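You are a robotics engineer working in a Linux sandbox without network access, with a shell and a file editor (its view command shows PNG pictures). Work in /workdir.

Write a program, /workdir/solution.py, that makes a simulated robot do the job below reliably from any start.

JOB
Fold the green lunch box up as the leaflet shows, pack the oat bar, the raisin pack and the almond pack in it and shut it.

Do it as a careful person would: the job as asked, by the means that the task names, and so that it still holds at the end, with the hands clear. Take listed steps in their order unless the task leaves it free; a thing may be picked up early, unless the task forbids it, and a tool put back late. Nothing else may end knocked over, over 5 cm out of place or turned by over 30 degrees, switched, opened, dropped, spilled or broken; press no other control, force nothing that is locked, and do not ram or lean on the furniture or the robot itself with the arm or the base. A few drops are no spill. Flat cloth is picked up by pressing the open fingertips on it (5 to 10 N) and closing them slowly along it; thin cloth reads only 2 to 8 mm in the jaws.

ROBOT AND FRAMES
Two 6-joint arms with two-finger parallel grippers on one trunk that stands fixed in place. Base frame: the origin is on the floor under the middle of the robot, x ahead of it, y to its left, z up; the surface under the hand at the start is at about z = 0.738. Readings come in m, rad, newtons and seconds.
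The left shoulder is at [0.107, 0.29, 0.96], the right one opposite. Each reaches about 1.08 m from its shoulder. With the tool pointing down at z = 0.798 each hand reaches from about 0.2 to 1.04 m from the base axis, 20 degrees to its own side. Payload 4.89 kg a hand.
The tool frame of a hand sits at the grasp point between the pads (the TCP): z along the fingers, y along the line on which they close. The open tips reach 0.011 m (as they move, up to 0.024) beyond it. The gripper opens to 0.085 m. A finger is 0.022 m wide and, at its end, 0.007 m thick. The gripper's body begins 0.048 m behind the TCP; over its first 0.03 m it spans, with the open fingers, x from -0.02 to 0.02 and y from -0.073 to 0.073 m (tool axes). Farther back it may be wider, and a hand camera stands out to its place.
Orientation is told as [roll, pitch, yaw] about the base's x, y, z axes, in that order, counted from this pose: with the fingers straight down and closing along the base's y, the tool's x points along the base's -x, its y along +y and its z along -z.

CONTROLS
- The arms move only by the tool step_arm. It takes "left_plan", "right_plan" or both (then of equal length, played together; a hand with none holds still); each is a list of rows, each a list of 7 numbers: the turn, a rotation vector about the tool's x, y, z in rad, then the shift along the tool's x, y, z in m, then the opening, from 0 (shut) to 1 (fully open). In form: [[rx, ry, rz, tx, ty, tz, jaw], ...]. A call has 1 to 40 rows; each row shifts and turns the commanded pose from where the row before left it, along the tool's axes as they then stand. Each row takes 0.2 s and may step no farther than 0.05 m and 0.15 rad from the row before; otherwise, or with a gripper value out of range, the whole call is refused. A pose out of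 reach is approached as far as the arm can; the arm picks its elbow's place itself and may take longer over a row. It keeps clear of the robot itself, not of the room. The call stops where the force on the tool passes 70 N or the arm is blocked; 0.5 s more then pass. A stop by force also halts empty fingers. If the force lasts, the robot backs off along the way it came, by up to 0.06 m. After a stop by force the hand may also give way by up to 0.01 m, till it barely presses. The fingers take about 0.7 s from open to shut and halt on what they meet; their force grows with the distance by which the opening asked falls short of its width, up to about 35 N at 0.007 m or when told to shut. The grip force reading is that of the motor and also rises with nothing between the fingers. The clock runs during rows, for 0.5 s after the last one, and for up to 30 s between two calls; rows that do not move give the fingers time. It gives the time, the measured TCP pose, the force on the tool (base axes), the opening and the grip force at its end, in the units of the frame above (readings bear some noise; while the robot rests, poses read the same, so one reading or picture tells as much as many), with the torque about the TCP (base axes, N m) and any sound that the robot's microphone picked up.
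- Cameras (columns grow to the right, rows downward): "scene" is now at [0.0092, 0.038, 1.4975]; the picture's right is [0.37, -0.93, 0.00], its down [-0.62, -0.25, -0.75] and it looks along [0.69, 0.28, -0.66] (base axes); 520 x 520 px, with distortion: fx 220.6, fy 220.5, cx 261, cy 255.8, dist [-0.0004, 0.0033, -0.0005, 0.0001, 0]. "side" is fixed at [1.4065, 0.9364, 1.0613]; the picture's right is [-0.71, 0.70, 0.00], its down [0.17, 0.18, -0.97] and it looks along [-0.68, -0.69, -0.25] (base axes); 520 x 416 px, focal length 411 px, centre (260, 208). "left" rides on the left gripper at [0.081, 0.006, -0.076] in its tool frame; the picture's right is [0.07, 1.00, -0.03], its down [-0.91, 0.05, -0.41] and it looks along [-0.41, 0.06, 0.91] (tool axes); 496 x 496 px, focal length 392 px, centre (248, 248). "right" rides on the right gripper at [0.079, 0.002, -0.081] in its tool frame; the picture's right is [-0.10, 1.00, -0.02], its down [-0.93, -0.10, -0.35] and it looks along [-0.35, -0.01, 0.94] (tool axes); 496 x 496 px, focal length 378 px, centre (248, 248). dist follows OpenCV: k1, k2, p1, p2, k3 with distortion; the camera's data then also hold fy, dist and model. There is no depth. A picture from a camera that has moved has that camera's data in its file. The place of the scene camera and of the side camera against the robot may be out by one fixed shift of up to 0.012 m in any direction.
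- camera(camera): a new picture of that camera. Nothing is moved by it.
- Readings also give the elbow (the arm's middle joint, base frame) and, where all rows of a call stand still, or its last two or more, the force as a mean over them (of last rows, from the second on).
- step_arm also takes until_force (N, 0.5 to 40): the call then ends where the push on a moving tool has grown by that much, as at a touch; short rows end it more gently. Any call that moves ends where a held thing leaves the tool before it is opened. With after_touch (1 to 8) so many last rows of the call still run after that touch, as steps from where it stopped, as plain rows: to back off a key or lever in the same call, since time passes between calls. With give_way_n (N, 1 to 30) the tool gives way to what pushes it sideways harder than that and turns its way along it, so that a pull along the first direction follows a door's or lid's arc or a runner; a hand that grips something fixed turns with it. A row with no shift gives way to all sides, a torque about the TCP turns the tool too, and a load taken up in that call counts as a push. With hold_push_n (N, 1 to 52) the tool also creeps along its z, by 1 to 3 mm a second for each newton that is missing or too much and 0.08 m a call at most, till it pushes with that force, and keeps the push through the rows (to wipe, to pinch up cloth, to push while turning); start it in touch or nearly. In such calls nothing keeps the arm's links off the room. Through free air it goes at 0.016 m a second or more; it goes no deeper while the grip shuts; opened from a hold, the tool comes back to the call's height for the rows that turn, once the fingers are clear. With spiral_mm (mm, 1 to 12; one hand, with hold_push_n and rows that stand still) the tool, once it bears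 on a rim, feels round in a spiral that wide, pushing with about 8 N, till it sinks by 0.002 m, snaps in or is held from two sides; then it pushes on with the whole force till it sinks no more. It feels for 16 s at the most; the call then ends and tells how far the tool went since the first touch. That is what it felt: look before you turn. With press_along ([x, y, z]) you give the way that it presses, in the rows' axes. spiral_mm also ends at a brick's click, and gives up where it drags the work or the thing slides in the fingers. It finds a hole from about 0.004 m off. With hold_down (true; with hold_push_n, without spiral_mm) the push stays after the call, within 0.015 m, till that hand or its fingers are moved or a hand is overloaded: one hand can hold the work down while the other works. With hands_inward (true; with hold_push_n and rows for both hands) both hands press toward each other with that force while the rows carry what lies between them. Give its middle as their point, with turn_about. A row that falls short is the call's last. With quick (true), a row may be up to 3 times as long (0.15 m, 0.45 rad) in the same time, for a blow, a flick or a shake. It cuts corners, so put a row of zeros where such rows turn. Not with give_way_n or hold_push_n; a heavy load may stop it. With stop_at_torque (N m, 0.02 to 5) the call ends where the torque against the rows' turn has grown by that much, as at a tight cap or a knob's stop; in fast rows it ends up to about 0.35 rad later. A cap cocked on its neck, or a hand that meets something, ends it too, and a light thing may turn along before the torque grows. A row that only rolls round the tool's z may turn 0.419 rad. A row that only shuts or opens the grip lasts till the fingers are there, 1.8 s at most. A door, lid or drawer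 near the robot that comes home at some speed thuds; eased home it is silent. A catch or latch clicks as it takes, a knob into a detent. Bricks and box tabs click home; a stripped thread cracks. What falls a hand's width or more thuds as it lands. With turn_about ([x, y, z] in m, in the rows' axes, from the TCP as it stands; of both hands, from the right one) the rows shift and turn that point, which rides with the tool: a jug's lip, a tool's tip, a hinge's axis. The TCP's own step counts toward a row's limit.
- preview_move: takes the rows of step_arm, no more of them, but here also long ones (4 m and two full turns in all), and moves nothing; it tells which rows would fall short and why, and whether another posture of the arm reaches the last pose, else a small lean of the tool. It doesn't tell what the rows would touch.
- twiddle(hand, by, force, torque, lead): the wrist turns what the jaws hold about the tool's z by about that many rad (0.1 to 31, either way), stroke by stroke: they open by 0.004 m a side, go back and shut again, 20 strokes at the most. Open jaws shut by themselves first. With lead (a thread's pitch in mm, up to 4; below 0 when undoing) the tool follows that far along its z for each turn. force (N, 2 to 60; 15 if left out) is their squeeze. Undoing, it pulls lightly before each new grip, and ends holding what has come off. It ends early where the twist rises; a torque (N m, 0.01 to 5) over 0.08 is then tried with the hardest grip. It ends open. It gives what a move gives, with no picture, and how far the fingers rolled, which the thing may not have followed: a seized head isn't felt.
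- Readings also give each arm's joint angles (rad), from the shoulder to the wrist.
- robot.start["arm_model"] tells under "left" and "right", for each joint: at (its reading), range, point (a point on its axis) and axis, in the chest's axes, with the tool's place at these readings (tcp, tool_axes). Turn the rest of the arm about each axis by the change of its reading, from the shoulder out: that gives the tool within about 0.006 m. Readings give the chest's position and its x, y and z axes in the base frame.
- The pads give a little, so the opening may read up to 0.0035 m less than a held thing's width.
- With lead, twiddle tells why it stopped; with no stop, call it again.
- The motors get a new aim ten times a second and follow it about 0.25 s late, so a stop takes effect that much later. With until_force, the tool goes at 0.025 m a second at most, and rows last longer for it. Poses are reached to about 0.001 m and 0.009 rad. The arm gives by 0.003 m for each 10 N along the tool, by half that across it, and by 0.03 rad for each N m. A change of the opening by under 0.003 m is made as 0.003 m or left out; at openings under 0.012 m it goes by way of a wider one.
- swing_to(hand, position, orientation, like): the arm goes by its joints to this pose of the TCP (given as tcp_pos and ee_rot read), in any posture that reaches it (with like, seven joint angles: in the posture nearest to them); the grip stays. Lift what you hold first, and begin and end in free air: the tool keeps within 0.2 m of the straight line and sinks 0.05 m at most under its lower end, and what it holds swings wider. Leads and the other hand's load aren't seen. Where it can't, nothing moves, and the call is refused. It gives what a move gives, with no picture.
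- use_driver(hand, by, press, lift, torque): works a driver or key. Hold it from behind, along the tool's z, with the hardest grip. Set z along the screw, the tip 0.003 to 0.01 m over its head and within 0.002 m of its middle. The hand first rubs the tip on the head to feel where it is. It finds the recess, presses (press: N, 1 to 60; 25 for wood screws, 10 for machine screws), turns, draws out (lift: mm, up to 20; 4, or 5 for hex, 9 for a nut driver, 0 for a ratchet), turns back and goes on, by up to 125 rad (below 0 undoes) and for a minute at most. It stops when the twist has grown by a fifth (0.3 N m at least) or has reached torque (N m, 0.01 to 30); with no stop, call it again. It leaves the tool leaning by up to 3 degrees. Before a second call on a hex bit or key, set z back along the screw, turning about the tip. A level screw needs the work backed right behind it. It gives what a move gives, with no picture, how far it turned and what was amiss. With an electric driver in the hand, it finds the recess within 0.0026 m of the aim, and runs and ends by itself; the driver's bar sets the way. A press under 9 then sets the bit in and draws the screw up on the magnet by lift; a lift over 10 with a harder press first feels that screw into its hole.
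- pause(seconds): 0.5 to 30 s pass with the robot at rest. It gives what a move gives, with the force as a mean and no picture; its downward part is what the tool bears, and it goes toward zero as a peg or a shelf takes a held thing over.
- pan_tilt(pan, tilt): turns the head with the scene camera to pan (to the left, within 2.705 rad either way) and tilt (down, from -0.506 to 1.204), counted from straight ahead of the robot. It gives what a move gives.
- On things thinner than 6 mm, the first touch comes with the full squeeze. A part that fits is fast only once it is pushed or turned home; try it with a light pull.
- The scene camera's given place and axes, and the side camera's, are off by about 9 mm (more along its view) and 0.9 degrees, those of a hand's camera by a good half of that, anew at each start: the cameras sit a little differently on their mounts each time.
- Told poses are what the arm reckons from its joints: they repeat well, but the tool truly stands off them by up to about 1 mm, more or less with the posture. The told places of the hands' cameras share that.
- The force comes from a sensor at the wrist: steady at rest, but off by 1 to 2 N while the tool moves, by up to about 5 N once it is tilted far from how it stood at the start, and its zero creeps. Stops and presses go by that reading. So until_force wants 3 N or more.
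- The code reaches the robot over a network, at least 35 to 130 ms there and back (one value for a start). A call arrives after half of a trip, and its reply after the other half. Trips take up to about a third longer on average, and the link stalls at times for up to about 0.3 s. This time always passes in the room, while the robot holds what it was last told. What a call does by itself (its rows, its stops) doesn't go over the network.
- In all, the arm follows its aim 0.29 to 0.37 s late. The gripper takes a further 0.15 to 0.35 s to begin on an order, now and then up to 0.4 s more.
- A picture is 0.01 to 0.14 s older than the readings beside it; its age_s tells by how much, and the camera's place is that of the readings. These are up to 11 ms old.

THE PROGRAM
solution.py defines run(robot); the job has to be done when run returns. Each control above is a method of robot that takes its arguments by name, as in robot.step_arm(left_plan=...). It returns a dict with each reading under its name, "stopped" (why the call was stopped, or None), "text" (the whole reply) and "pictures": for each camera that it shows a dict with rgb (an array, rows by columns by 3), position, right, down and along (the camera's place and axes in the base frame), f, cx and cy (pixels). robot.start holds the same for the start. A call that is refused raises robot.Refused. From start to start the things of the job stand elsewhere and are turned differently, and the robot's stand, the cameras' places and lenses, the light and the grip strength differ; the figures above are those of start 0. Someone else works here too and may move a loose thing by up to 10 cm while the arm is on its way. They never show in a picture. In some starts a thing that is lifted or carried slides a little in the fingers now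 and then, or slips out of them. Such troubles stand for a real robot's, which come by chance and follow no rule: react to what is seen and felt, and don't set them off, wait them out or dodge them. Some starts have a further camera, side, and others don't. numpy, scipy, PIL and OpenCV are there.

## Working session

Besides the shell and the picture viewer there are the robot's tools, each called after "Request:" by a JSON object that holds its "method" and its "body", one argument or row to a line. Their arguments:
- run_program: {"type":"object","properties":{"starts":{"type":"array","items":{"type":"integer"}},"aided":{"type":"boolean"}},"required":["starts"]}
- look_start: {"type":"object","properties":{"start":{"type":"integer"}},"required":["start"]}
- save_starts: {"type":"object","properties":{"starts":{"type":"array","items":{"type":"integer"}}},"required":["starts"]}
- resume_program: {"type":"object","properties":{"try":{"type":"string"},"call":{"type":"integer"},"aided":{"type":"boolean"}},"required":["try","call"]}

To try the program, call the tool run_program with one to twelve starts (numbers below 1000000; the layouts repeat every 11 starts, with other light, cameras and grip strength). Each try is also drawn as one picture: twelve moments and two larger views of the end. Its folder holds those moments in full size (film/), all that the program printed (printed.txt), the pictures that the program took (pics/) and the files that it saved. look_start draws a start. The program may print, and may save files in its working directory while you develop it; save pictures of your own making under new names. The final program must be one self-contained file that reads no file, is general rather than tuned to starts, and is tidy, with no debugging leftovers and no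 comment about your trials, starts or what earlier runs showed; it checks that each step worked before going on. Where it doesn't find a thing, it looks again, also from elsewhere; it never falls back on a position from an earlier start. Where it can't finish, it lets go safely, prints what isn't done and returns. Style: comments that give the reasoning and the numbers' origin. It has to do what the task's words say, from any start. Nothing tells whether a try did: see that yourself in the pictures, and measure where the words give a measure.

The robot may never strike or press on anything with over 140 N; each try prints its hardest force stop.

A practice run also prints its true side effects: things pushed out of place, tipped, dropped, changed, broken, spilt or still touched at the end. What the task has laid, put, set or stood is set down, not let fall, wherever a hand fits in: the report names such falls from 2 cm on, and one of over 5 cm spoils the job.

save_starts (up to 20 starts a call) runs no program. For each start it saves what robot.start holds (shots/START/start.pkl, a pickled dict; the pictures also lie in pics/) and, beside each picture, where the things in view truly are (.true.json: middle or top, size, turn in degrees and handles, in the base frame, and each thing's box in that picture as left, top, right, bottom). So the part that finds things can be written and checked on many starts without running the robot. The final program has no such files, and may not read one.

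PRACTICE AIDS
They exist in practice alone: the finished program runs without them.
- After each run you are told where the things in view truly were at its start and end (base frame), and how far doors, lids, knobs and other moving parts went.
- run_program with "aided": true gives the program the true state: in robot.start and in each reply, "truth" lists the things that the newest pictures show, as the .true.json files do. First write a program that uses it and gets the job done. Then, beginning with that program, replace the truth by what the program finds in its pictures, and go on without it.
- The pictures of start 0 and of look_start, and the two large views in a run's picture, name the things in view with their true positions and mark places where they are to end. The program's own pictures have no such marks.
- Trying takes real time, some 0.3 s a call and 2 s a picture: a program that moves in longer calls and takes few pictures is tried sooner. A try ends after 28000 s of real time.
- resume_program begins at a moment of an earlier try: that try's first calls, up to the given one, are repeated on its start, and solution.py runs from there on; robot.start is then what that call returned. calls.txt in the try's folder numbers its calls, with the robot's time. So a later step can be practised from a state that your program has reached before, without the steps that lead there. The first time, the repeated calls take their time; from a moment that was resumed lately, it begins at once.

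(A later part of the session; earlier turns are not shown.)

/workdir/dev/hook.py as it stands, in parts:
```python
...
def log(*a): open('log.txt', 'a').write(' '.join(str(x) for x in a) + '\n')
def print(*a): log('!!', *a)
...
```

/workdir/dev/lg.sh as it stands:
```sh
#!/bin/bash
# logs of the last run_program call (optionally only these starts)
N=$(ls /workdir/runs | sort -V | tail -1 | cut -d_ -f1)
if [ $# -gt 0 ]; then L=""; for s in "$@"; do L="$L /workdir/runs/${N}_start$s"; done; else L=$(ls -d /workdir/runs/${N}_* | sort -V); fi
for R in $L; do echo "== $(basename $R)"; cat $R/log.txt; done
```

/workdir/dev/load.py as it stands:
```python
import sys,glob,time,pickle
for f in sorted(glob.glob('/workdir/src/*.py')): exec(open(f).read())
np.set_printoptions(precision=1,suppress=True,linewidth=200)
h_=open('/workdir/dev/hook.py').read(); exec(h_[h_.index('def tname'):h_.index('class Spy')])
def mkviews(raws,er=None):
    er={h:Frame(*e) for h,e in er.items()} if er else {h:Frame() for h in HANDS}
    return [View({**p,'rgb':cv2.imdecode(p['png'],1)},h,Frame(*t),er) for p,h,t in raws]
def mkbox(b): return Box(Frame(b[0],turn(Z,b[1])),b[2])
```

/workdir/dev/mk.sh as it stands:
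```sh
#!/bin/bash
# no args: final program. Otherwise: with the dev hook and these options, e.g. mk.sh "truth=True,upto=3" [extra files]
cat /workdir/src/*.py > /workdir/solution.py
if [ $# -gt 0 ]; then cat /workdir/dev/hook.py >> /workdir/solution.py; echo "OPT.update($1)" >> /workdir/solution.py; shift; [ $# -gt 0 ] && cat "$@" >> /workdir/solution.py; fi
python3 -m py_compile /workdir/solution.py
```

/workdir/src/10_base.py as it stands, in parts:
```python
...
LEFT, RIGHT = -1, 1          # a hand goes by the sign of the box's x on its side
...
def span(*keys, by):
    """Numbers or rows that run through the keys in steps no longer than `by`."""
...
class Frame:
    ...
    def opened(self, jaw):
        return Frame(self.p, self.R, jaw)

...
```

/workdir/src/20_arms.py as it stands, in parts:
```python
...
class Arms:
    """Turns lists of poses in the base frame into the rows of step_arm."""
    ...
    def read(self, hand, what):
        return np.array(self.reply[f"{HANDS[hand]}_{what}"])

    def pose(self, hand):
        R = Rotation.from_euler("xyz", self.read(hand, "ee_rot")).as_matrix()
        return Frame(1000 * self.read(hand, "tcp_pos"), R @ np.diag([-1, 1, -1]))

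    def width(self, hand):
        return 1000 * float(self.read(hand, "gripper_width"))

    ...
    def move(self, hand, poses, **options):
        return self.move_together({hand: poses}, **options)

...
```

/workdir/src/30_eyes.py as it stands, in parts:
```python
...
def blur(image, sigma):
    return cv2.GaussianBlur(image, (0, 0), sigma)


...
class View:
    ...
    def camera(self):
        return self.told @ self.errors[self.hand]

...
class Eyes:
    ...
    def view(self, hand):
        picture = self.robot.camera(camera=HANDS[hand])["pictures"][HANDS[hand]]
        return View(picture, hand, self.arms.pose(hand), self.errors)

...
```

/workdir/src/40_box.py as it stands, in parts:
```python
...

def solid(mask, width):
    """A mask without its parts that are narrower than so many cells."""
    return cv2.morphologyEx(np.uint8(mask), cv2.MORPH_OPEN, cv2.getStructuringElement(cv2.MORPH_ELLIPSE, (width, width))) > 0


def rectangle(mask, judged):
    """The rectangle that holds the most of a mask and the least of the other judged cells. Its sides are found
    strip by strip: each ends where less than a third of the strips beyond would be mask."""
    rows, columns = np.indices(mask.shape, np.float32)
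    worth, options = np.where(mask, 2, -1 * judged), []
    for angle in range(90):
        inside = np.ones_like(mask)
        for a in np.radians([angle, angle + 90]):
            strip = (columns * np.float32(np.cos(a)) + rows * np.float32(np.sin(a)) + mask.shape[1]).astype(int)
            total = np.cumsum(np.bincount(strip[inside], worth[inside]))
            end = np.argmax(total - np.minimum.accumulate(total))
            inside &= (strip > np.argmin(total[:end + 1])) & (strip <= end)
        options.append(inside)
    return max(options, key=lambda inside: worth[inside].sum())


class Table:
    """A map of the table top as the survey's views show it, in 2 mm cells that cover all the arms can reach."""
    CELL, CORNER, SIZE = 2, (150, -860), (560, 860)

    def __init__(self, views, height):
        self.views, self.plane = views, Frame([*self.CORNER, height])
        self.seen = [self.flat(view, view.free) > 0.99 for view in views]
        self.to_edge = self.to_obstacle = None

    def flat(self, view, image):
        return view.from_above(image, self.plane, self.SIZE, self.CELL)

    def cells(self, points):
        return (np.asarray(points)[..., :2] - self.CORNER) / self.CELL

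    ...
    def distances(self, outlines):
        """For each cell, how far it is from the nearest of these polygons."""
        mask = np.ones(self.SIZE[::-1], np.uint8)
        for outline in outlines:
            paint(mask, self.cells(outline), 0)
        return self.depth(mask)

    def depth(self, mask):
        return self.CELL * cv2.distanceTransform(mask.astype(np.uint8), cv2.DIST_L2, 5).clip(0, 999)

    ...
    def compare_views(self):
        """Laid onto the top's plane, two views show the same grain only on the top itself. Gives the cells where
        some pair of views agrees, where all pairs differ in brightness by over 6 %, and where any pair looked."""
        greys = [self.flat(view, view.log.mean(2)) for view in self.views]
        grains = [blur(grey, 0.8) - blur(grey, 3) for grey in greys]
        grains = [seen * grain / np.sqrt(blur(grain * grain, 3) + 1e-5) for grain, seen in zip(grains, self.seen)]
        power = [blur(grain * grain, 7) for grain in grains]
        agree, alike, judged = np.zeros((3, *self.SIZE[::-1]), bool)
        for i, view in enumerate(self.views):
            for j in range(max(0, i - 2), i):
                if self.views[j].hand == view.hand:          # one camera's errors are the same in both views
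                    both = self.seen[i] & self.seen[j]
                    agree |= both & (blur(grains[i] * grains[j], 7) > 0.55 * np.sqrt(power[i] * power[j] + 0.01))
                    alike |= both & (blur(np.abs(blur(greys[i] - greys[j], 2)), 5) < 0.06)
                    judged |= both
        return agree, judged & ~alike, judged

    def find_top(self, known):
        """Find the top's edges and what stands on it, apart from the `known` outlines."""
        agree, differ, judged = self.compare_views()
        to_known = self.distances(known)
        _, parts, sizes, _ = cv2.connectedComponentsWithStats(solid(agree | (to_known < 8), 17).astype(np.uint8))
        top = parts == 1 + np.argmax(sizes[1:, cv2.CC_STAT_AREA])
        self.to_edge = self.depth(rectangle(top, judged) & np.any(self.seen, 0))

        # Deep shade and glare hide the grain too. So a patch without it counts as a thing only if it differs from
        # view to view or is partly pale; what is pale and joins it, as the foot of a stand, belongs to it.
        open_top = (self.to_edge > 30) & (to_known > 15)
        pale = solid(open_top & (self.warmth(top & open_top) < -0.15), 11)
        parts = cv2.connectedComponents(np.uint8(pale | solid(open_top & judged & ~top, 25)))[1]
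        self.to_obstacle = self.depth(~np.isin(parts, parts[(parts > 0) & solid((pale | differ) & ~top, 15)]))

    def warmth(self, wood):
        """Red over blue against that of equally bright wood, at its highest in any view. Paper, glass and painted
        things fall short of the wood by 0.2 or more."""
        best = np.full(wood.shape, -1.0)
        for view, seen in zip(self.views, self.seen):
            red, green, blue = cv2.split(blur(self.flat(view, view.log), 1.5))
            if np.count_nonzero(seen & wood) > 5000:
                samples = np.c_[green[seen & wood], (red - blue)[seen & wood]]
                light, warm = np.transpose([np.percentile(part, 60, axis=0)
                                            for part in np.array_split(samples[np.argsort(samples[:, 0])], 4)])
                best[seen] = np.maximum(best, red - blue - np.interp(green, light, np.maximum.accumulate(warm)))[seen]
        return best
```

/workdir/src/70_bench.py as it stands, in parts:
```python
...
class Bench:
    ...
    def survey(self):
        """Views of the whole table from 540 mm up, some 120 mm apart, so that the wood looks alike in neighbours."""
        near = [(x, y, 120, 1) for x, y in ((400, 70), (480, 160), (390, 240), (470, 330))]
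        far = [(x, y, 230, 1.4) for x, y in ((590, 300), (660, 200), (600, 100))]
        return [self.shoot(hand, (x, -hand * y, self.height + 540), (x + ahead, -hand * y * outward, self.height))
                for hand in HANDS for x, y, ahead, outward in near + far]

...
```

View /tmp/o.png

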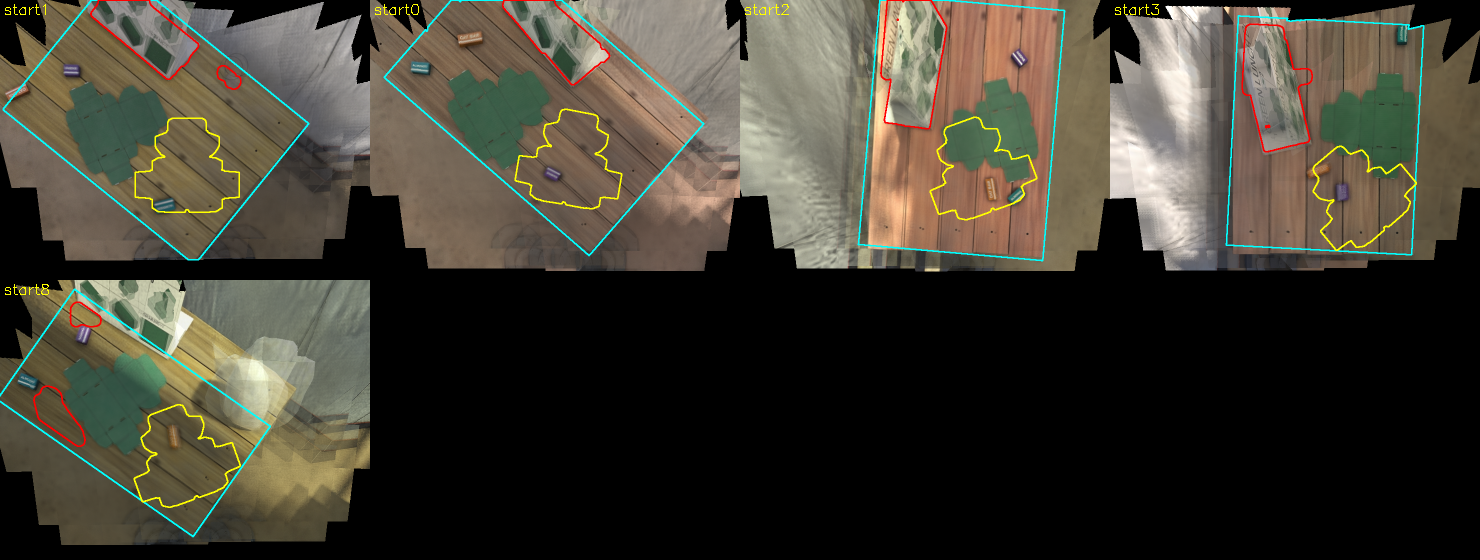

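```bash
cd /workdir && cat dev/lay.py dev/geo.py dev/kin.py; ls runs/034_*; cat dev/survey_exp.py
```

```text
import json,pickle,numpy as np,os
def truth(s):
    d=pickle.load(open(f'/workdir/shots/{s}/start.pkl','rb'))
    th={}
    for c in d['pictures']:
        for t in json.load(open(f'/workdir/shots/{s}/pics/000_{c}.true.json'))['things']: th[t['name']]=t
    return d,th
if __name__=='__main__':
  for s in sorted(map(int,os.listdir('/workdir/shots')),key=lambda s:(s%11,s)):
    d,th=truth(s); b=th['green lunch box']; a=np.radians(b['yaw']); R=np.array([[np.cos(a),np.sin(a)],[-np.sin(a),np.cos(a)]])
    o=f"{s} {b['centre']} {b['yaw']} {b['size'][0]}"
    for n,t in th.items():
        if 'size' in t and not n.startswith('green'):
            c=np.array(t['centre'][:2]); l=R@(c-b['centre'][:2]); r=min(np.hypot(c[0]-.06,c[1]-y) for y in(.42,-.42))
            o+=f" | {n[:7]} {l[0]:.2f},{l[1]:.2f} r{r:.2f}"
    print(o)
import numpy as np,sys
sys.path.insert(0,'/workdir/dev')
from xlib import *
from scipy.spatial import cKDTree
import cv2
def mir(p): return [(-a,b) for a,b in p]
def sym(p): return p+mir(p)[::-1]
ear=[(87.6,57),(135,57),(138,63),(138,91),(113,106),(87.6,107)]
PAN={'floor':(None,None,None,sym([(90.7,-54),(90.7,54)])),
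 'fw':('floor',(0,-54),(-1,0),sym([(87.6,-54),(87.6,-108.5)])),'bw':('floor',(0,54),(1,0),sym([(87.6,54),(87.6,109)])),
 'l':('bw',(0,109),(1,0),sym([(80,109),(80,213.6)])),'tf':('l',(0,213.6),(1,0),sym([(75,213.6),(75,246),(70,257),(58,263)]))}
for n,s in(('r',1),('l',-1)):
    m=lambda p:[(s*a,b) for a,b in p]
    PAN[n+'be']=('bw',(s*87.6,0),(0,-s),m(ear)); PAN[n+'fe']=('fw',(s*87.6,0),(0,-s),m([(a,-b) for a,b in ear]))
    PAN[n+'ow']=('floor',(s*90.7,0),(0,-s),m([(90.7,-55.5),(146,-55.5),(146,55.5),(90.7,55.5)]))
    PAN[n+'wt']=(n+'ow',(s*146,0),(0,-s),m([(146,-52),(152.5,-52),(152.5,52),(146,52)]))
    PAN[n+'iw']=(n+'wt',(s*152.5,0),(0,-s),m([(152.5,-51.5),(206.5,-48),(206.5,48),(152.5,51.5)]))
    PAN[n+'lw']=('l',(s*79.8,0),(0,-s),m([(80,111),(101,121),(110,131),(123,150),(125.5,158),(125.5,190),(80,207)]))
def pts(poly,d=1.5):
    P=np.array(poly,'f'); g=[(a,b) for a in np.arange(P[:,0].min(),P[:,0].max()+.1,d) for b in np.arange(P[:,1].min(),P[:,1].max()+.1,d) if cv2.pointPolygonTest(P,(float(a),float(b)),False)>=0]
    return np.c_[np.array(g),np.full(len(g),1.4)]
PTS={n:pts(v[3]) for n,v in PAN.items()}
def place(n,P,A):
    P=np.array(P,float)
    while PAN[n][0]:
        par,pv,ax,_=PAN[n]; pv=np.r_[pv,1.4]; P=(P-pv)@rot(np.r_[ax,0],rad(A.get(n,0))).T+pv; n=par
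    return P
def slab(poly,hx,d=2.5):
    P=np.array(poly,float); e=np.vstack([np.linspace(a,b,int(np.linalg.norm(b-a)/d)+2) for a,b in zip(P,np.roll(P,1,0))])
    o=[np.c_[np.full(len(e),x),e] for x in np.linspace(-hx,hx,int(2*hx/d)+2)]
    f=pts(poly,d*1.5)[:,:2]; o+=[np.c_[np.full(len(f),x),f] for x in(-hx,hx)]
    return np.vstack(o)
_G={}
def grip(jaw):
    "points (x,y,z from tip plane); returns fingertip part, rest"
    if jaw not in _G:
        w=jaw*42.6; re=reach(jaw); th=.8*(1-jaw); L=138.4+re
        dy,ds=30.6+31.5*np.cos(th)+3.76*np.sin(th),L-(54.9+31.5*np.sin(th)-3.76*np.cos(th))
        t=slab([(w,0),(w+7,0),(w+13,5),(w+15,30),(w,37)],11)
        r=[slab([(w+15,30),(w+31,47),(w+30,56),(w+2,48)],13.5),slab([(w+2,38),(w+13,38),(19,L-61),(7,L-61)],19.5),slab([(w+31,47),(dy+8,ds-3),(dy+3,ds+8),(30,L-48),(w+20,54)],13.5)]
        t=np.vstack([t,t*[1,-1,1]]); r=np.vstack(r); r=np.vstack([r,r*[1,-1,1]])
        a=np.linspace(0,2*np.pi,60); cyl=[np.c_[(38 if s<L else 42)*np.cos(a),42*np.sin(a),a*0+s] for s in np.arange(L-66,L+150,5)]
        cam=slab([(-22,re+70),(22,re+70),(22,re+110),(-22,re+110)],30,5)+[75,0,0]
        _G[jaw]=(t*[1,1,-1],np.vstack([r,*cyl,cam])*[1,1,-1])
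    return _G[jaw]
def hand(p,z,xd,off=(0,0),jaw=0):
    R=frame(z,xd); return [(g-[off[0],off[1],0])@R.T+p for g in grip(jaw)]
def clear(H,A,lim=8):
    o=[]
    for tag,g in zip(('tip','body'),H):
        T=cKDTree(g[g[:,2]<260])
        for n in PAN:
            d=T.query(place(n,PTS[n],A),distance_upper_bound=lim+1.4)[0].min()-1.4
            if d<lim: o.append(f'{tag}:{n}={d:.0f}')
    if H[1][:,2].min()<lim: o.append('table=%.0f'%H[1][:,2].min())
    return ' '.join(o)
def hh(H,G): return round(cKDTree(np.vstack(H)).query(np.vstack(G))[0].min())
import numpy as np, pickle
from scipy.spatial.transform import Rotation as Rot
R0=np.diag([-1.,1,-1])
def Rof(e): return Rot.from_euler('xyz',e).as_matrix()@R0
def eul(R): return Rot.from_matrix(R@R0.T).as_euler('xyz')
def rot(a,t):
    a=np.asarray(a,float); a=a/np.linalg.norm(a); K=np.array([[0,-a[2],a[1]],[a[2],0,-a[0]],[-a[1],a[0],0]])
    return np.eye(3)+np.sin(t)*K+(1-np.cos(t))*K@K
J=[0,1,3,4,5,6]
class Arm:
    def __init__(s,st,h):
        m=st['arm_model'][h]; c=np.array(st['chest position'])
        s.at=np.array(m['at'])[J]; s.rng=np.array(m['range'])[J]; s.pt=np.array(m['point'])[J]+c; s.ax=np.array(m['axis'])[J]
        s.tcp=np.array(m['tcp'])+c; s.R=np.array(m['tool_axes']).T
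    def fk(s,q):
        R=np.eye(3);t=np.zeros(3);P=[];A=[]
        for i in range(6):
            P.append(R@s.pt[i]+t);A.append(R@s.ax[i])
            r=rot(s.ax[i],q[i]-s.at[i]); t=t+R@(s.pt[i]-r@s.pt[i]); R=R@r
        return R@s.tcp+t,R@s.R,np.array(P),np.array(A)
    def ik(s,p,R,q=None,n=100):
        q=s.at.copy() if q is None else np.array(q,float)
        for _ in range(n):
            p0,R1,P,A=s.fk(q); e=np.r_[p-p0,0.3*Rot.from_matrix(R@R1.T).as_rotvec()]
            if np.linalg.norm(e)<1e-5:break
            Jm=np.vstack([np.cross(A,p0-P).T,0.3*A.T]); d=Jm.T@np.linalg.solve(Jm@Jm.T+1e-4*np.eye(6),e)
            d*=min(1,.3/np.abs(d).max()); q=np.clip(q+d,s.rng[:,0],s.rng[:,1])
        return q,np.linalg.norm(e)
if __name__=='__main__':
    np.set_printoptions(precision=4,suppress=True)
    st=pickle.load(open('/workdir/shots/3/start.pkl','rb'))
    for h in('left','right'):
        a=Arm(st,h)
        for x in a.fk(np.array([0,0,np.pi/2,np.pi/2,np.pi/2,0])): print(x)
runs/034_start1:
calls.txt
film
film.png
pics
printed.txt
solution.py
survey.pkl

runs/034_start14:
calls.txt
film
film.png
pics
printed.txt
solution.py
survey.pkl

runs/034_start26:
calls.txt
film
film.png
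pics
printed.txt
solution.py
survey.pkl

runs/034_start8:
calls.txt
film
film.png
pics
printed.txt
solution.py
survey.pkl

runs/034_start9:
calls.txt
film
film.png
pics
printed.txt
solution.py
survey.pkl
import pickle
def run(robot):
    A=Arms(robot); out=[]
    def cf(p): return Frame(1000*np.array(p['position']),np.column_stack([p['right'],p['down'],p['along']]))
    mount={h:A.pose(h).inverse()@cf(robot.start['pictures'][n]) for h,n in HANDS.items()}
    for m in mount.values(): m.R=Rotation.from_matrix(m.R).as_matrix()
    z=738; rest=lambda h:tip([420,-h*350,z+400],Z,-X,OPEN)
    def view(h,eye,tgt,side=-X):
        eye=np.array(eye,float); A.move(h,[(Frame(eye,axes(tgt-eye,np.cross(-side,tgt-eye)))@mount[h].inverse()).opened(OPEN)]*3,step=45)
        r=robot.camera(camera=HANDS[h]); out.append((h,r['pictures'][HANDS[h]],r.get('truth')))
    for h in HANDS: A.move(h,[A.aim[h].above(z+400),rest(h)],step=45)
    for h in HANDS:
        for x,y in((470,330),(390,240),(480,160),(400,70)): view(h,[x,-h*y,z+540],np.array([x+120,-h*y,z]))
        A.move(h,[rest(h)],step=45)
    pickle.dump(out,open('survey.pkl','wb'))
```

```bash
cd /workdir && cat > dev/test_map.py <<'EOF'
exec(open('/workdir/dev/load.py').read()); T=[]
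for f in sys.argv[1:]:
    D=pickle.load(open(f+'/survey.pkl','rb')); V=mkviews(D['views']); tb=Table(V,D['height'])
    agree,differ,judged=tb.compare_views(); to_known=tb.distances(D['known'])
    _, parts, sizes, _ = cv2.connectedComponentsWithStats(solid(agree | (to_known < 8), 17).astype(np.uint8))
    top = parts == 1 + np.argmax(sizes[1:, cv2.CC_STAT_AREA])
    w=tb.warmth(top&(to_known>15))
    col=(sum(tb.flat(v,np.exp(v.log))*m[...,None] for v,m in zip(V,tb.seen))/np.maximum(sum(tb.seen),1)[...,None]).clip(0,255).astype('uint8')[...,::-1].copy()
    a=np.dstack([differ*200,top*160+agree*60,(w<-.15)*200]).astype('uint8'); a[~judged]//=2
    r=cv2.minAreaRect(cv2.findNonZero(np.uint8(top))); print(f,np.array(r[1])*2,r[2])
    for im in(col,a): cv2.polylines(im,[np.int32(cv2.boxPoints(r))],True,(255,255,0),2)
    T.append(np.vstack([cv2.resize(im.transpose(1,0,2)[::-1,::-1][:,40:-80],None,fx=.42,fy=.42,interpolation=cv2.INTER_AREA) for im in(col,a)]))
cv2.imwrite('/tmp/o.png',np.hstack(T))
EOF
python3 dev/test_map.py runs/03[89]_*
```

```text
runs/038_start1 [1002.1  743.6] 50.73168182373047
runs/039_start0 [1118.   730.8] 50.67035675048828
runs/039_start2 [ 770.2 1027.9] 87.20729064941406
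runs/039_start3 [924.6 774.8] 1.210294246673584
runs/039_start8 [915.8 790.9] 18.534250259399414
```

View /tmp/o.png

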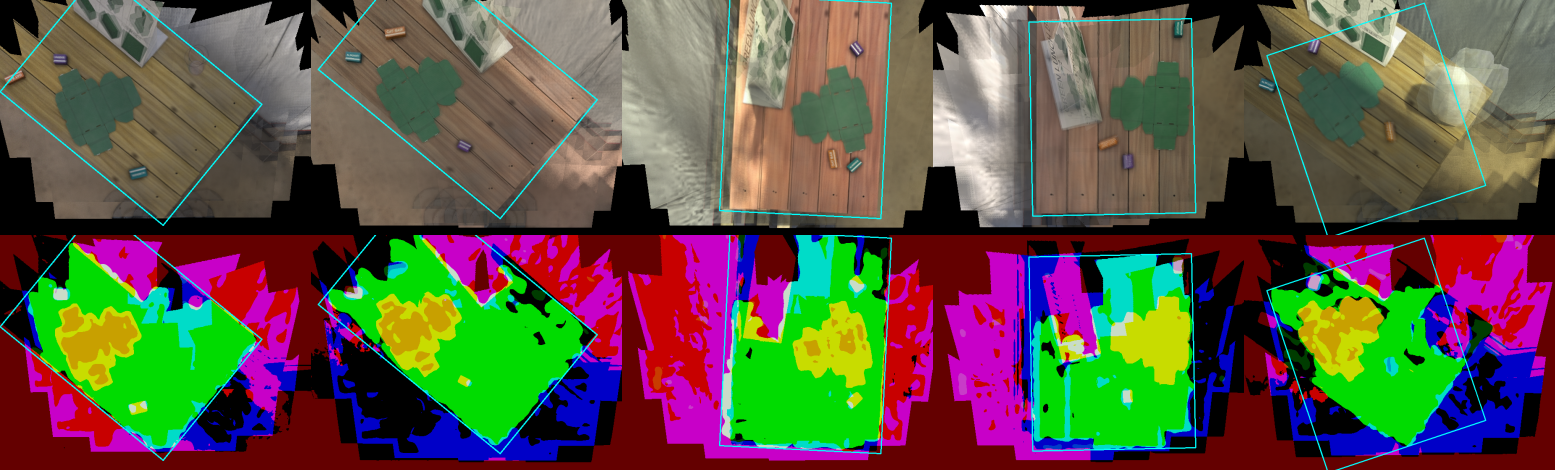

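```bash
cd /workdir && python3 - <<'EOF'
import re
p='src/40_box.py'; s=open(p).read()
a=s.index('def rectangle(mask, judged):'); b=s.index('class Table:')
s=s[:a]+s[b:]
a=s.index('    def find_top(self, known):'); b=s.index('    def warmth(self, wood):')
s=s[:a]+'''    def rectangle(self, top, wood):
        """The rectangle round the cells of the top. Its sides run with the wood's grain and across it."""
        slopes = [np.gradient(blur(self.flat(view, view.log[..., 1]), 1)) for view in self.views]
        across = np.angle(sum(np.sum((dx + 1j * dy)[solid(seen, 15, cv2.MORPH_ERODE) & wood] ** 2)
                              for (dy, dx), seen in zip(slopes, self.seen))) / 2
        rows, columns = np.indices(top.shape)
        inside = np.any(self.seen, 0)
        for angle in (across, across + np.pi / 2):
            along = columns * np.cos(angle) + rows * np.sin(angle)
            inside &= (along > np.percentile(along[top], 0.1)) & (along < np.percentile(along[top], 99.9))
        return inside

    def find_top(self, known):
        """Find the top's edges and what stands on it, apart from the `known` outlines."""
        agree, differ, judged = self.compare_views()
        to_known = self.distances(known)
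        _, parts, sizes, _ = cv2.connectedComponentsWithStats(solid(agree | (to_known < 8), 17).astype(np.uint8))
        top = parts == 1 + np.argmax(sizes[1:, cv2.CC_STAT_AREA])
        self.to_edge = self.depth(self.rectangle(top, solid(top & (to_known > 15), 15, cv2.MORPH_ERODE)))

        # Deep shade and glare hide the grain too. So a patch without it counts as a thing only if it differs from
        # view to view or is partly pale; what is pale and joins it, as the foot of a stand, belongs to it.
        open_top = (self.to_edge > 30) & (to_known > 15)
        pale = solid(open_top & (self.warmth(top & open_top) < -0.15), 11)
        parts = cv2.connectedComponents(np.uint8(pale | solid(open_top & judged & ~top, 25)))[1]
        self.to_obstacle = self.depth(~np.isin(parts, parts[(parts > 0) & solid((pale | differ) & ~top, 15)]))

'''+s[b:]
s=s.replace('''def solid(mask, width):
    """A mask without its parts that are narrower than so many cells."""
    return cv2.morphologyEx(np.uint8(mask), cv2.MORPH_OPEN, cv2.getStructuringElement(cv2.MORPH_ELLIPSE, (width, width))) > 0''','''def solid(mask, width, how=cv2.MORPH_OPEN):
    """A mask without its parts that are narrower than so many cells, or without its border."""
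    return cv2.morphologyEx(np.uint8(mask), how, cv2.getStructuringElement(cv2.MORPH_ELLIPSE, (width, width))) > 0''')
open(p,'w').write(s)
EOF
python3 dev/test_plan.py runs/03[89]_*
```

```text
start1 [530.  30.] -90 2s side[69, 115] back[48, 20] push[68, 45] front[239, 284] lid[193, 161]
start0 [545. -45.] -90 2s side[138, 71] back[0, 34] push[27, 59] front[291, 237] lid[142, 189]
start2 [ 530. -195.] -70 2s side[115, 82] back[-55, 65] push[-40, 43] front[194, 113] lid[84, 197]
start3 [ 440. -255.] -50 2s side[148, 52] back[-19, 6] push[39, 74] front[122, 30] lid[113, 104]
start8 [485.  75.] -90 2s side[-30, -41] back[71, -55] push[-34, -55] front[172, 195] lid[159, 126]
```

View /tmp/o.png

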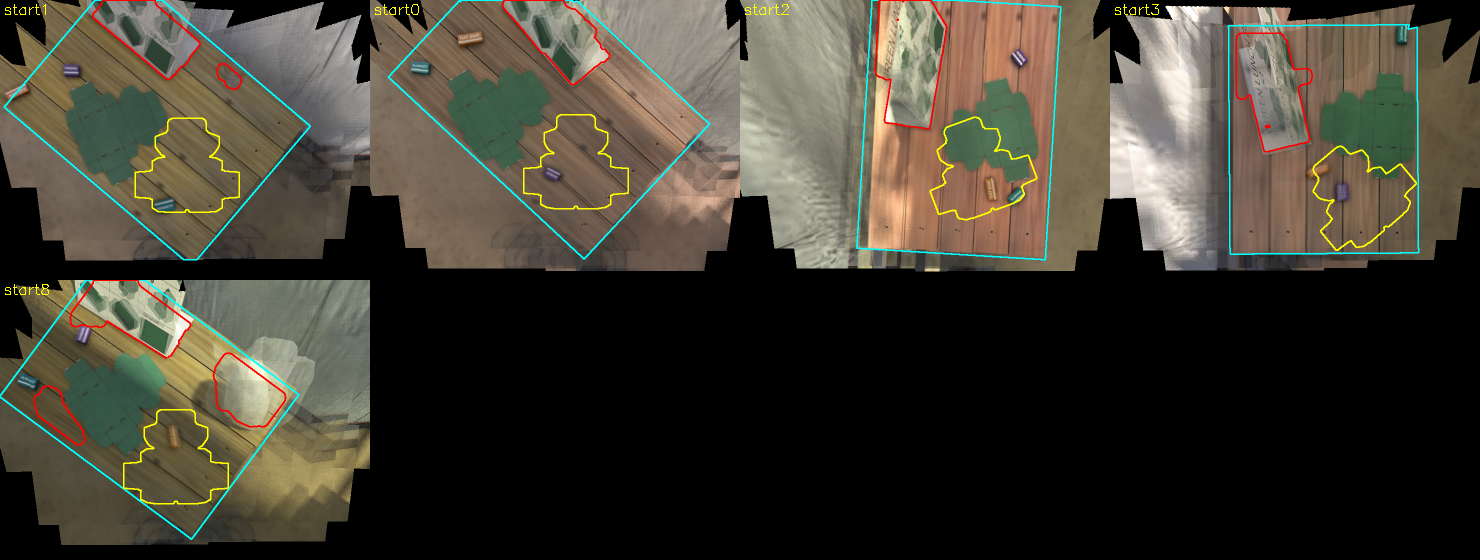

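```bash
cd /workdir && cat > /tmp/t.py <<'EOF'
exec(open('/workdir/dev/load.py').read()); T=[]
D=pickle.load(open('runs/039_start8/survey.pkl','rb')); V=mkviews(D['views']); tb=Table(V,D['height'])
agree,differ,judged=tb.compare_views(); to_known=tb.distances(D['known'])
w=tb.warmth(solid(agree,17)&(to_known>15))
crop=lambda im: cv2.resize(im.transpose(1,0,2)[::-1,::-1][0:400,40:400],None,fx=.55,fy=.55,interpolation=cv2.INTER_AREA)
for v,m in list(zip(V,tb.seen))[:7]: T.append(crop((tb.flat(v,np.exp(v.log))*m[...,None]*2).clip(0,255).astype('uint8')[...,::-1]))
T.append(crop(np.dstack([differ*200,agree*200,(w<-.15)*200]).astype('uint8')))
cv2.imwrite('/tmp/o.png',np.hstack(T))
EOF
python3 /tmp/t.py
```

```text
(no output)
```

View /tmp/o.png

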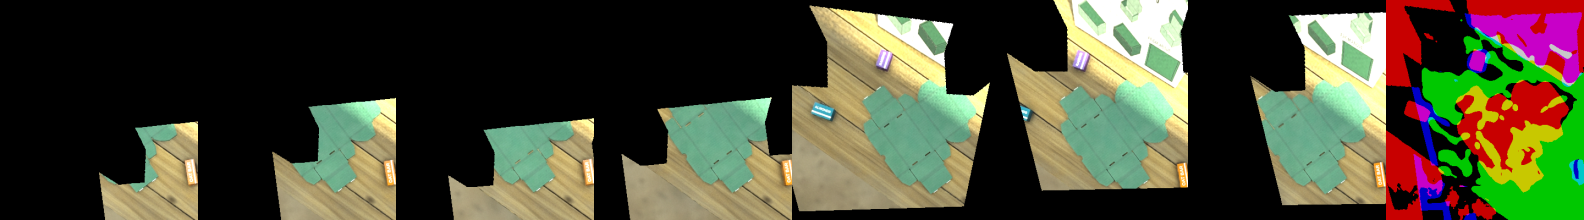

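```bash
cd /workdir && python3 - <<'EOF'
p='src/40_box.py'; s=open(p).read()
s=s.replace('''                    agree |= both & (blur(grains[i] * grains[j], 7) > 0.55 * np.sqrt(power[i] * power[j] + 0.01))
                    alike |= both & (blur(np.abs(blur(greys[i] - greys[j], 2)), 5) < 0.06)
                    judged |= both
''','''                    same = both & (blur(grains[i] * grains[j], 7) > 0.55 * np.sqrt(power[i] * power[j] + 0.01))
                    exposure = (greys[i] - greys[j])[same].sum() / (same.sum() + 1)
                    alike |= both & (blur(np.abs(blur(both * (greys[i] - greys[j] - exposure), 2)), 5) < 0.06)
                    agree |= same
                    judged |= both
''')
open(p,'w').write(s)
EOF
python3 dev/test_plan.py runs/03[89]_*
```

```text
start1 [530.  30.] -90 2s side[69, 115] back[48, 20] push[68, 45] front[239, 284] lid[193, 161]
start0 [545. -45.] -90 2s side[138, 71] back[0, 34] push[27, 59] front[291, 237] lid[142, 189]
start2 [ 530. -195.] -70 2s side[115, 82] back[-55, 65] push[-40, 43] front[194, 113] lid[84, 197]
start3 [ 440. -255.] -50 2s side[148, 52] back[-19, 6] push[39, 74] front[122, 30] lid[113, 104]
start8 [515. 105.] -110 2s side[67, 43] back[51, -55] push[42, -55] front[147, 249] lid[192, 112]
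```

View /tmp/o.png

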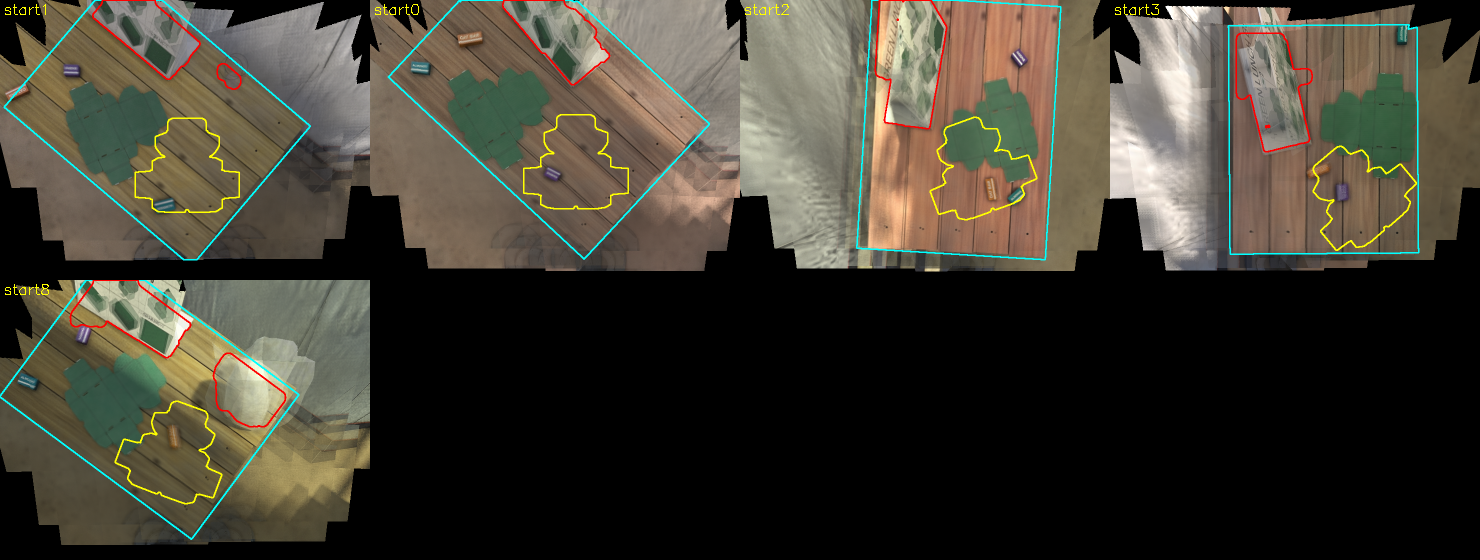

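```bash
cd /workdir; dev/lg.sh 3 2 | cut -c1-220; cat runs/039_start3/printed.txt | head -30; sed -n 38,75p runs/039_start3/calls.txt | cut -c1-150; ls runs/039_start3/pics | grep png | tr '\n' ' '
```

```text
== 039_start3
35 fit3 q0.98 mv 3,-2,1 err 3,-9,0 
place [ 575.  -255.   735.6] -70 [[-29, 77], [-57, 8], [-55, 2], [118, 107], [13, 63]] [0.735, 0.739]
!! set the raisin pack aside: the fingers shut without the raisin pack
47 rai box -279,83,16 yaw -177 s1.10 q0.97 err 8,-5 tilt 0
55 pick left jaw 39.3 w 42.4 F 17 [0.062, 0.043, 0.017]
   >> 59 ['left hand out of reach, approached as far as the arm can: row 6 (row 6: the arm would meet the other arm; shor']
!! Giving up, as the arm stopped: out of reach. Not done: lay the blank out, fold the front and back wall up, fold the ears in, raise the side walls, roll the inner walls in, fold the lid's wings and flap, pack the snack
   >> 60 ['left hand out of reach, approached as far as the arm can: row 1 (row 1: the arm would meet the other arm; shor']
Traceback (most recent call last):
  File "solution.py", line 1597, in run
    try: _run(SPY)
         ~~~~^^^^^
  File "solution.py", line 1527, in run
    bench.rest(hand)
    ~~~~~~~~~~^^^^^^
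  File "solution.py", line 958, in rest
    self.travel(hand, pose)
    ~~~~~~~~~~~^^^^^^^^^^^^
  File "solution.py", line 952, in travel
    self.arms.move(hand, self.way_to(hand, pose), step=45)
    ~~~~~~~~~~~~~~^^^^^^^^^^^^^^^^^^^^^^^^^^^^^^^^^^^^^^^^
  File "solution.py", line 208, in move
    return self.move_together({hand: poses}, **options)
           ~~~~~~~~~~~~~~~~~~^^^^^^^^^^^^^^^^^^^^^^^^^^
  File "solution.py", line 234, in move_together
    raise Setback(f"the arm stopped: {stopped or 'out of reach'}")
<run_path>.Setback: the arm stopped: out of reach

end 60 calls 115.2 s; real 123 cpu 13
== 039_start2
place [ 560. -195.  733.] -80 [[30, 64], [-55, 42], [-55, 35], [197, 141], [52, 138]] [0.733, 0.736]
   >> 37 ['left hand out of reach, approached as far as the arm can: row 17 (row 17: the arm would meet the other arm; sh', 'stopped in row 18 (left hand): the force on the tool passed its limit at 106 N (the readings ar
!! set the almond pack aside: the arm stopped: stopped in row 18 (left hand): the force on the tool passed its limit at 106 N (the readings are from after the stop) (hand on the other arm); the commanded pose is now the 
40 alm box -268,23,16 yaw -61 s0.90 q0.95 err 4,2 tilt 0
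   >> 42 ['stopped in row 19 (right hand): the force on the tool passed its limit at 103 N (the readings are from after t']
!! set the almond pack aside: the arm stopped: stopped in row 19 (right hand): the force on the tool passed its limit at 103 N (the readings are from after the stop) (hand on the other arm); the commanded pose is now the
45 alm box -268,22,16 yaw -61 s0.90 q0.95 err 4,1 tilt 0
   >> 47 ['left hand out of reach, approached as far as the arm can: row 21 (row 21: the arm would meet the other arm; sh']
!! set the almond pack aside: the arm stopped: out of reach
   >> 48 ['stopped in row 3 (right hand): the force on the tool passed its limit at 97 N (the readings are from after the']
!! Giving up, as the arm stopped: stopped in row 3 (right hand): the force on the tool passed its limit at 97 N (the readings are from after the stop) (hand on the other arm); the commanded pose is now the measured one. 
end 49 calls 111.5 s; real 134 cpu 17
38 69.4 s step_arm
39 73.2 s step_arm
40 74.5 s step_arm
41 75.7 s step_arm
42 77.3 s step_arm
43 78.4 s step_arm
44 79.4 s step_arm
45 81.0 s step_arm
46 85.2 s step_arm
47 85.3 s camera
48 88.6 s step_arm
49 94.2 s step_arm
50 94.3 s camera
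51 95.7 s step_arm
52 99.5 s step_arm
53 100.7 s step_arm
54 101.8 s step_arm
55 103.2 s step_arm
56 106.4 s step_arm
57 109.9 s step_arm
58 112.0 s step_arm
59 113.8 s step_arm
60 115.2 s step_arm
000_left.png 000_right.png 000_scene.png 000_side.png 002_left.png 003_right.png 007_left.png 009_left.png 011_left.png 014_left.png 016_left.png 018_left.png 021_left.png 025_right.png 027_right.png 029_right.png 032_right.png 034_right.png 036_right.png 039_right.png 045_right.png 058_right.png 062_left.png 
```

```bash
cd /workdir && ls -la runs/039_start3/ runs/039_start3/film runs/039_start3/pics | grep -v json | awk '{print $9}' | tr '\n' ' '; cat dev/mont.py
```

```text
  . .. calls.txt film film.png fits.pkl log.txt pics printed.txt solution.py survey.pkl    . .. 00_0s.png 01_7s.png 02_21s.png 03_28s.png 04_42s.png 05_51s.png 06_73s.png 07_78s.png 08_94s.png 09_100s.png 10_114s.png 11_115s.png    . .. 000_left.png 000_right.png 000_scene.png 000_side.png 002_left.png 003_right.png 007_left.png 009_left.png 011_left.png 014_left.png 016_left.png 018_left.png 021_left.png 025_right.png 027_right.png 029_right.png 032_right.png 034_right.png 036_right.png 039_right.png 045_right.png 058_right.png 062_left.png import sys,cv2,numpy as np
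# usage: mont.py out ncols scale files...
out,n,sc=sys.argv[1],int(sys.argv[2]),float(sys.argv[3])
ims=[cv2.imread(f) for f in sys.argv[4:]]
H=max(i.shape[0] for i in ims);W=max(i.shape[1] for i in ims)
o=[]
for i,f in zip(ims,sys.argv[4:]):
    i=cv2.copyMakeBorder(i,0,H-i.shape[0],0,W-i.shape[1],0)
    i=cv2.resize(i,None,fx=sc,fy=sc,interpolation=cv2.INTER_CUBIC if sc>1 else cv2.INTER_AREA)
    cv2.putText(i,f.split('/')[-1][:-4],(3,14),0,.5,(0,255,255),1); o.append(i)
while len(o)%n:o.append(o[0]*0)
cv2.imwrite(out,np.vstack([np.hstack(o[i:i+n]) for i in range(0,len(o),n)]))
```

View /workdir/runs/039_start3/film.png

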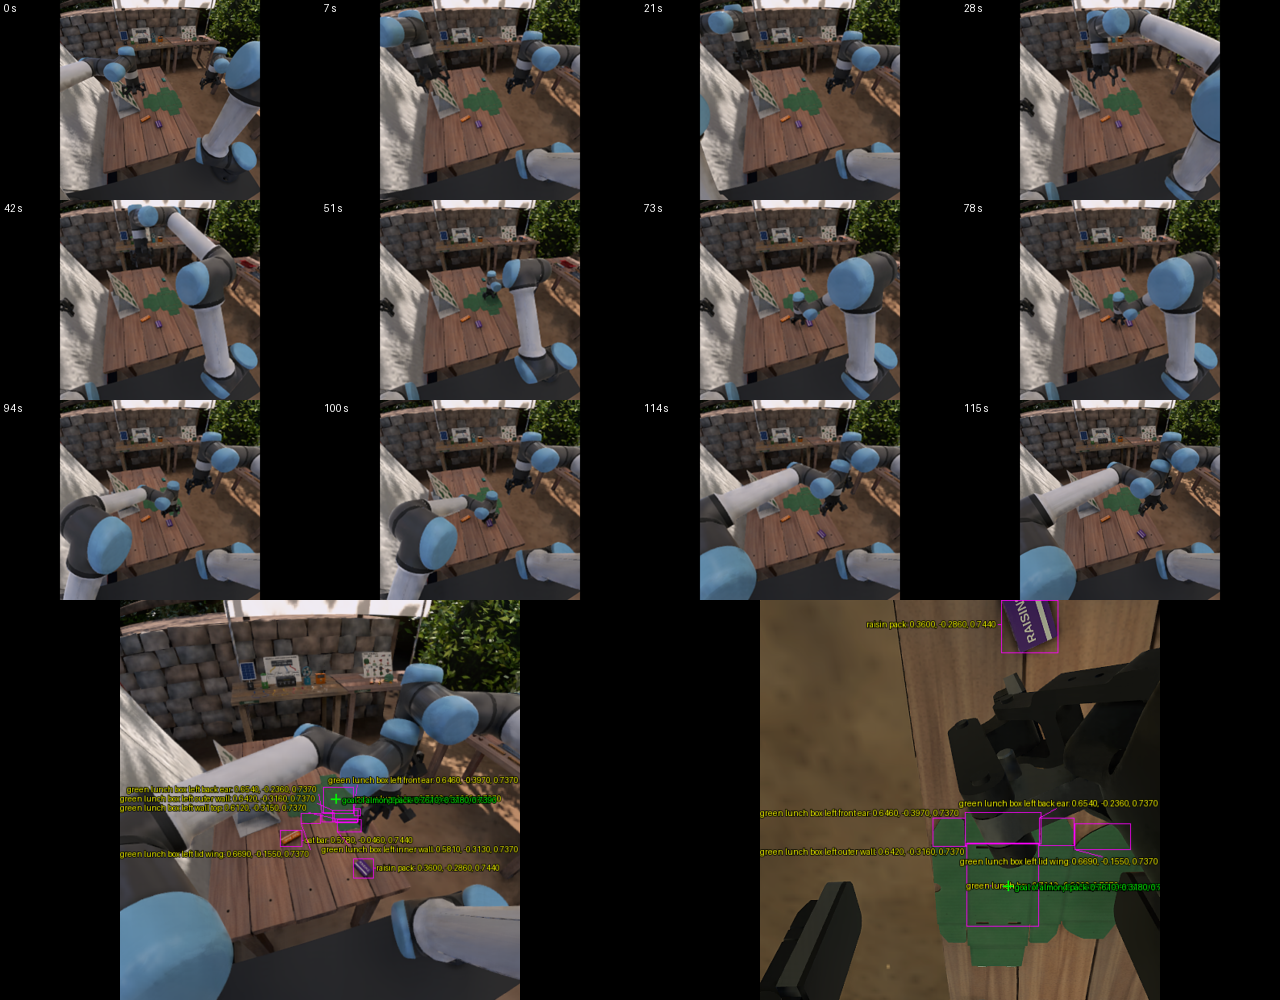

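```bash
cd /workdir && cat > /tmp/x.py <<'EOF'
def run(robot):
    a = Arms(robot); h = RIGHT
    def show(t): log(t, a.pose(h).p, 'w %.1f F %.1f' % (a.width(h), a.read(h, 'grasp_force')), a.read(h, 'force'))
    show('start'); robot.camera(camera='right')
    w = a.width(h)
    for jaw in span(w - 4, w - 19, by=3):
        a.move(h, [a.aim[h].opened(jaw)] * 2); show(round(float(jaw), 1))
    robot.camera(camera='right')
EOF
dev/mk.sh "truth=False" /tmp/x.py
```

```text
(no output)
```

Request:
{"method": "resume_program", "body": {
  "try": "039_start3",
  "call": 40
}}

```text
start 3: the program ran to its end; ended at 83 s after 9 calls; force stops 0; side effects: none; picture: runs/040_start3/film.png
truly, at the start (base frame, m): green lunch box middle [0.76, -0.322, 0.737], turned -3.0 degrees; oat bar middle [0.578, -0.046, 0.744], turned 111.0 degrees; green lunch box inside top [0.761, -0.318, 0.739], turned -3.0 degrees; raisin pack middle [0.494, -0.141, 0.744], turned -176.0 degrees; almond pack middle [1.115, -0.377, 0.744], turned 0.0 degrees; green lunch box left front ear middle [0.646, -0.397, 0.737], turned to 0.0 degrees (shut 90.0, open 0.0); green lunch box left lid wing middle [0.669, -0.155, 0.737], turned to 0.0 degrees (shut 90.0, open 0.0); green lunch box left inner wall middle [0.581, -0.313, 0.737], turned to -0.0 degrees (shut 90.0, open 0.0); green lunch box left wall top middle [0.611, -0.315, 0.737], turned to -0.0 degrees (shut 90.0, open 0.0); green lunch box front wall middle [0.757, -0.403, 0.737], turned to -0.0 degrees (shut 90.0, open 0.0); green lunch box left outer wall middle [0.642, -0.316, 0.737], turned to 0.0 degrees (shut 90.0, open 0.0); green lunch box tuck flap middle [0.772, -0.084, 0.737], turned to 0.0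 degrees (shut 90.0, open 0.0); green lunch box left back ear middle [0.653, -0.236, 0.737], turned to 0.0 degrees (shut 90.0, open 0.0); green lunch box lid middle [0.768, -0.16, 0.737], turned to 0.0 degrees (shut 90.0, open 0.0); leaflet middle [0.868, 0.122, 0.868], turned 13.0 degrees; green lunch box right front ear middle [0.868, -0.407, 0.737], turned to 0.0 degrees (shut 90.0, open 0.0)
truly, at the end (base frame, m): green lunch box middle [0.761, -0.322, 0.737], turned -3.0 degrees; oat bar middle [0.578, -0.046, 0.744], turned 111.0 degrees; green lunch box inside top [0.761, -0.318, 0.739], turned -3.0 degrees; raisin pack middle [0.481, -0.229, 0.744], turned -180.0 degrees; almond pack middle [1.115, -0.377, 0.744], turned 0.0 degrees; green lunch box left lid wing middle [0.669, -0.155, 0.737], turned to 0.0 degrees (shut 90.0, open 0.0); green lunch box left back ear middle [0.654, -0.236, 0.737], turned to 0.0 degrees (shut 90.0, open 0.0); green lunch box left inner wall middle [0.581, -0.313, 0.737], turned to -0.0 degrees (shut 90.0, open 0.0); green lunch box left wall top middle [0.612, -0.315, 0.737], turned to -0.0 degrees (shut 90.0, open 0.0); green lunch box left outer wall middle [0.642, -0.316, 0.737], turned to 0.0 degrees (shut 90.0, open 0.0); green lunch box lid middle [0.768, -0.161, 0.737], turned to 0.0 degrees (shut 90.0, open 0.0); green lunch box tuck flap middle [0.772, -0.084, 0.737], turned to 0.0 degrees (shut 90.0, open 0.0); green lunch box back wall middle [0.765, -0.24, 0.737], turned to -0.0 degrees (shut 90.0, open 0.0); green lunch box left front ear middle [0.646, -0.397, 0.737], turned to 0.0 degrees (shut 90.0, open 0.0); green lunch box front wall middle [0.757, -0.403, 0.737], turned to 0.0 degrees (shut 90.0, open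 0.0); green lunch box right lid wing middle [0.868, -0.164, 0.737], turned to 0.0 degrees (shut 90.0, open 0.0)
truly, parts that move: green lunch box left front ear turns from 90 (shut) to 0 (open) degrees: 0 at the start, 0 to 0 on the way, 0 at the end; green lunch box left lid wing turns from 90 (shut) to 0 (open) degrees: 0 at the start, 0 to 0 on the way, 0 at the end; green lunch box left inner wall turns from 90 (shut) to 0 (open) degrees: -0 at the start, -0 to -0 on the way, -0 at the end; green lunch box left wall top turns from 90 (shut) to 0 (open) degrees: -0 at the start, -0 to -0 on the way, -0 at the end; green lunch box front wall turns from 90 (shut) to 0 (open) degrees: -0 at the start, -0 to -0 on the way, 0 at the end; green lunch box left outer wall turns from 90 (shut) to 0 (open) degrees: 0 at the start, 0 to 0 on the way, 0 at the end; green lunch box tuck flap turns from 90 (shut) to 0 (open) degrees: 0 at the start, 0 to 0 on the way, 0 at the end; green lunch box left back ear turns from 90 (shut) to 0 (open) degrees: 0 at the start, 0 to 0 on the way, 0 at the end
```

```bash
cd /workdir && dev/lg.sh; R=$(ls -d runs/* | sort -V | tail -1); ls $R/pics; python3 dev/mont.py /tmp/o.png 3 0.8 runs/039_start3/pics/045_right.png $(ls $R/pics/*_right.png | tail -2)
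```

```text
== 040_start3
start [ 498.5 -144.3  763.5] w 49.2 F 0.1 [-0.1 -0.4  0.8]
45.2 [ 498.4 -144.2  763.5] w 45.1 F 0.2 [-0.4 -0.4  0.8]
42.2 [ 498.5 -144.2  763.5] w 42.4 F 0.0 [-0.3 -0.5  0.9]
39.2 [ 498.4 -144.2  763.5] w 39.1 F 0.1 [-0.3 -0.1  0.7]
36.2 [ 498.5 -144.3  763.5] w 36.0 F 0.1 [-0.3 -0.4  0.7]
33.2 [ 498.5 -144.3  763.5] w 33.1 F 0.0 [-0.4 -0.4  0.9]
30.2 [ 498.4 -144.2  763.5] w 30.0 F 0.0 [-0.5 -0.3  0.8]
052_right.json
052_right.png
060_right.json
060_right.png
```

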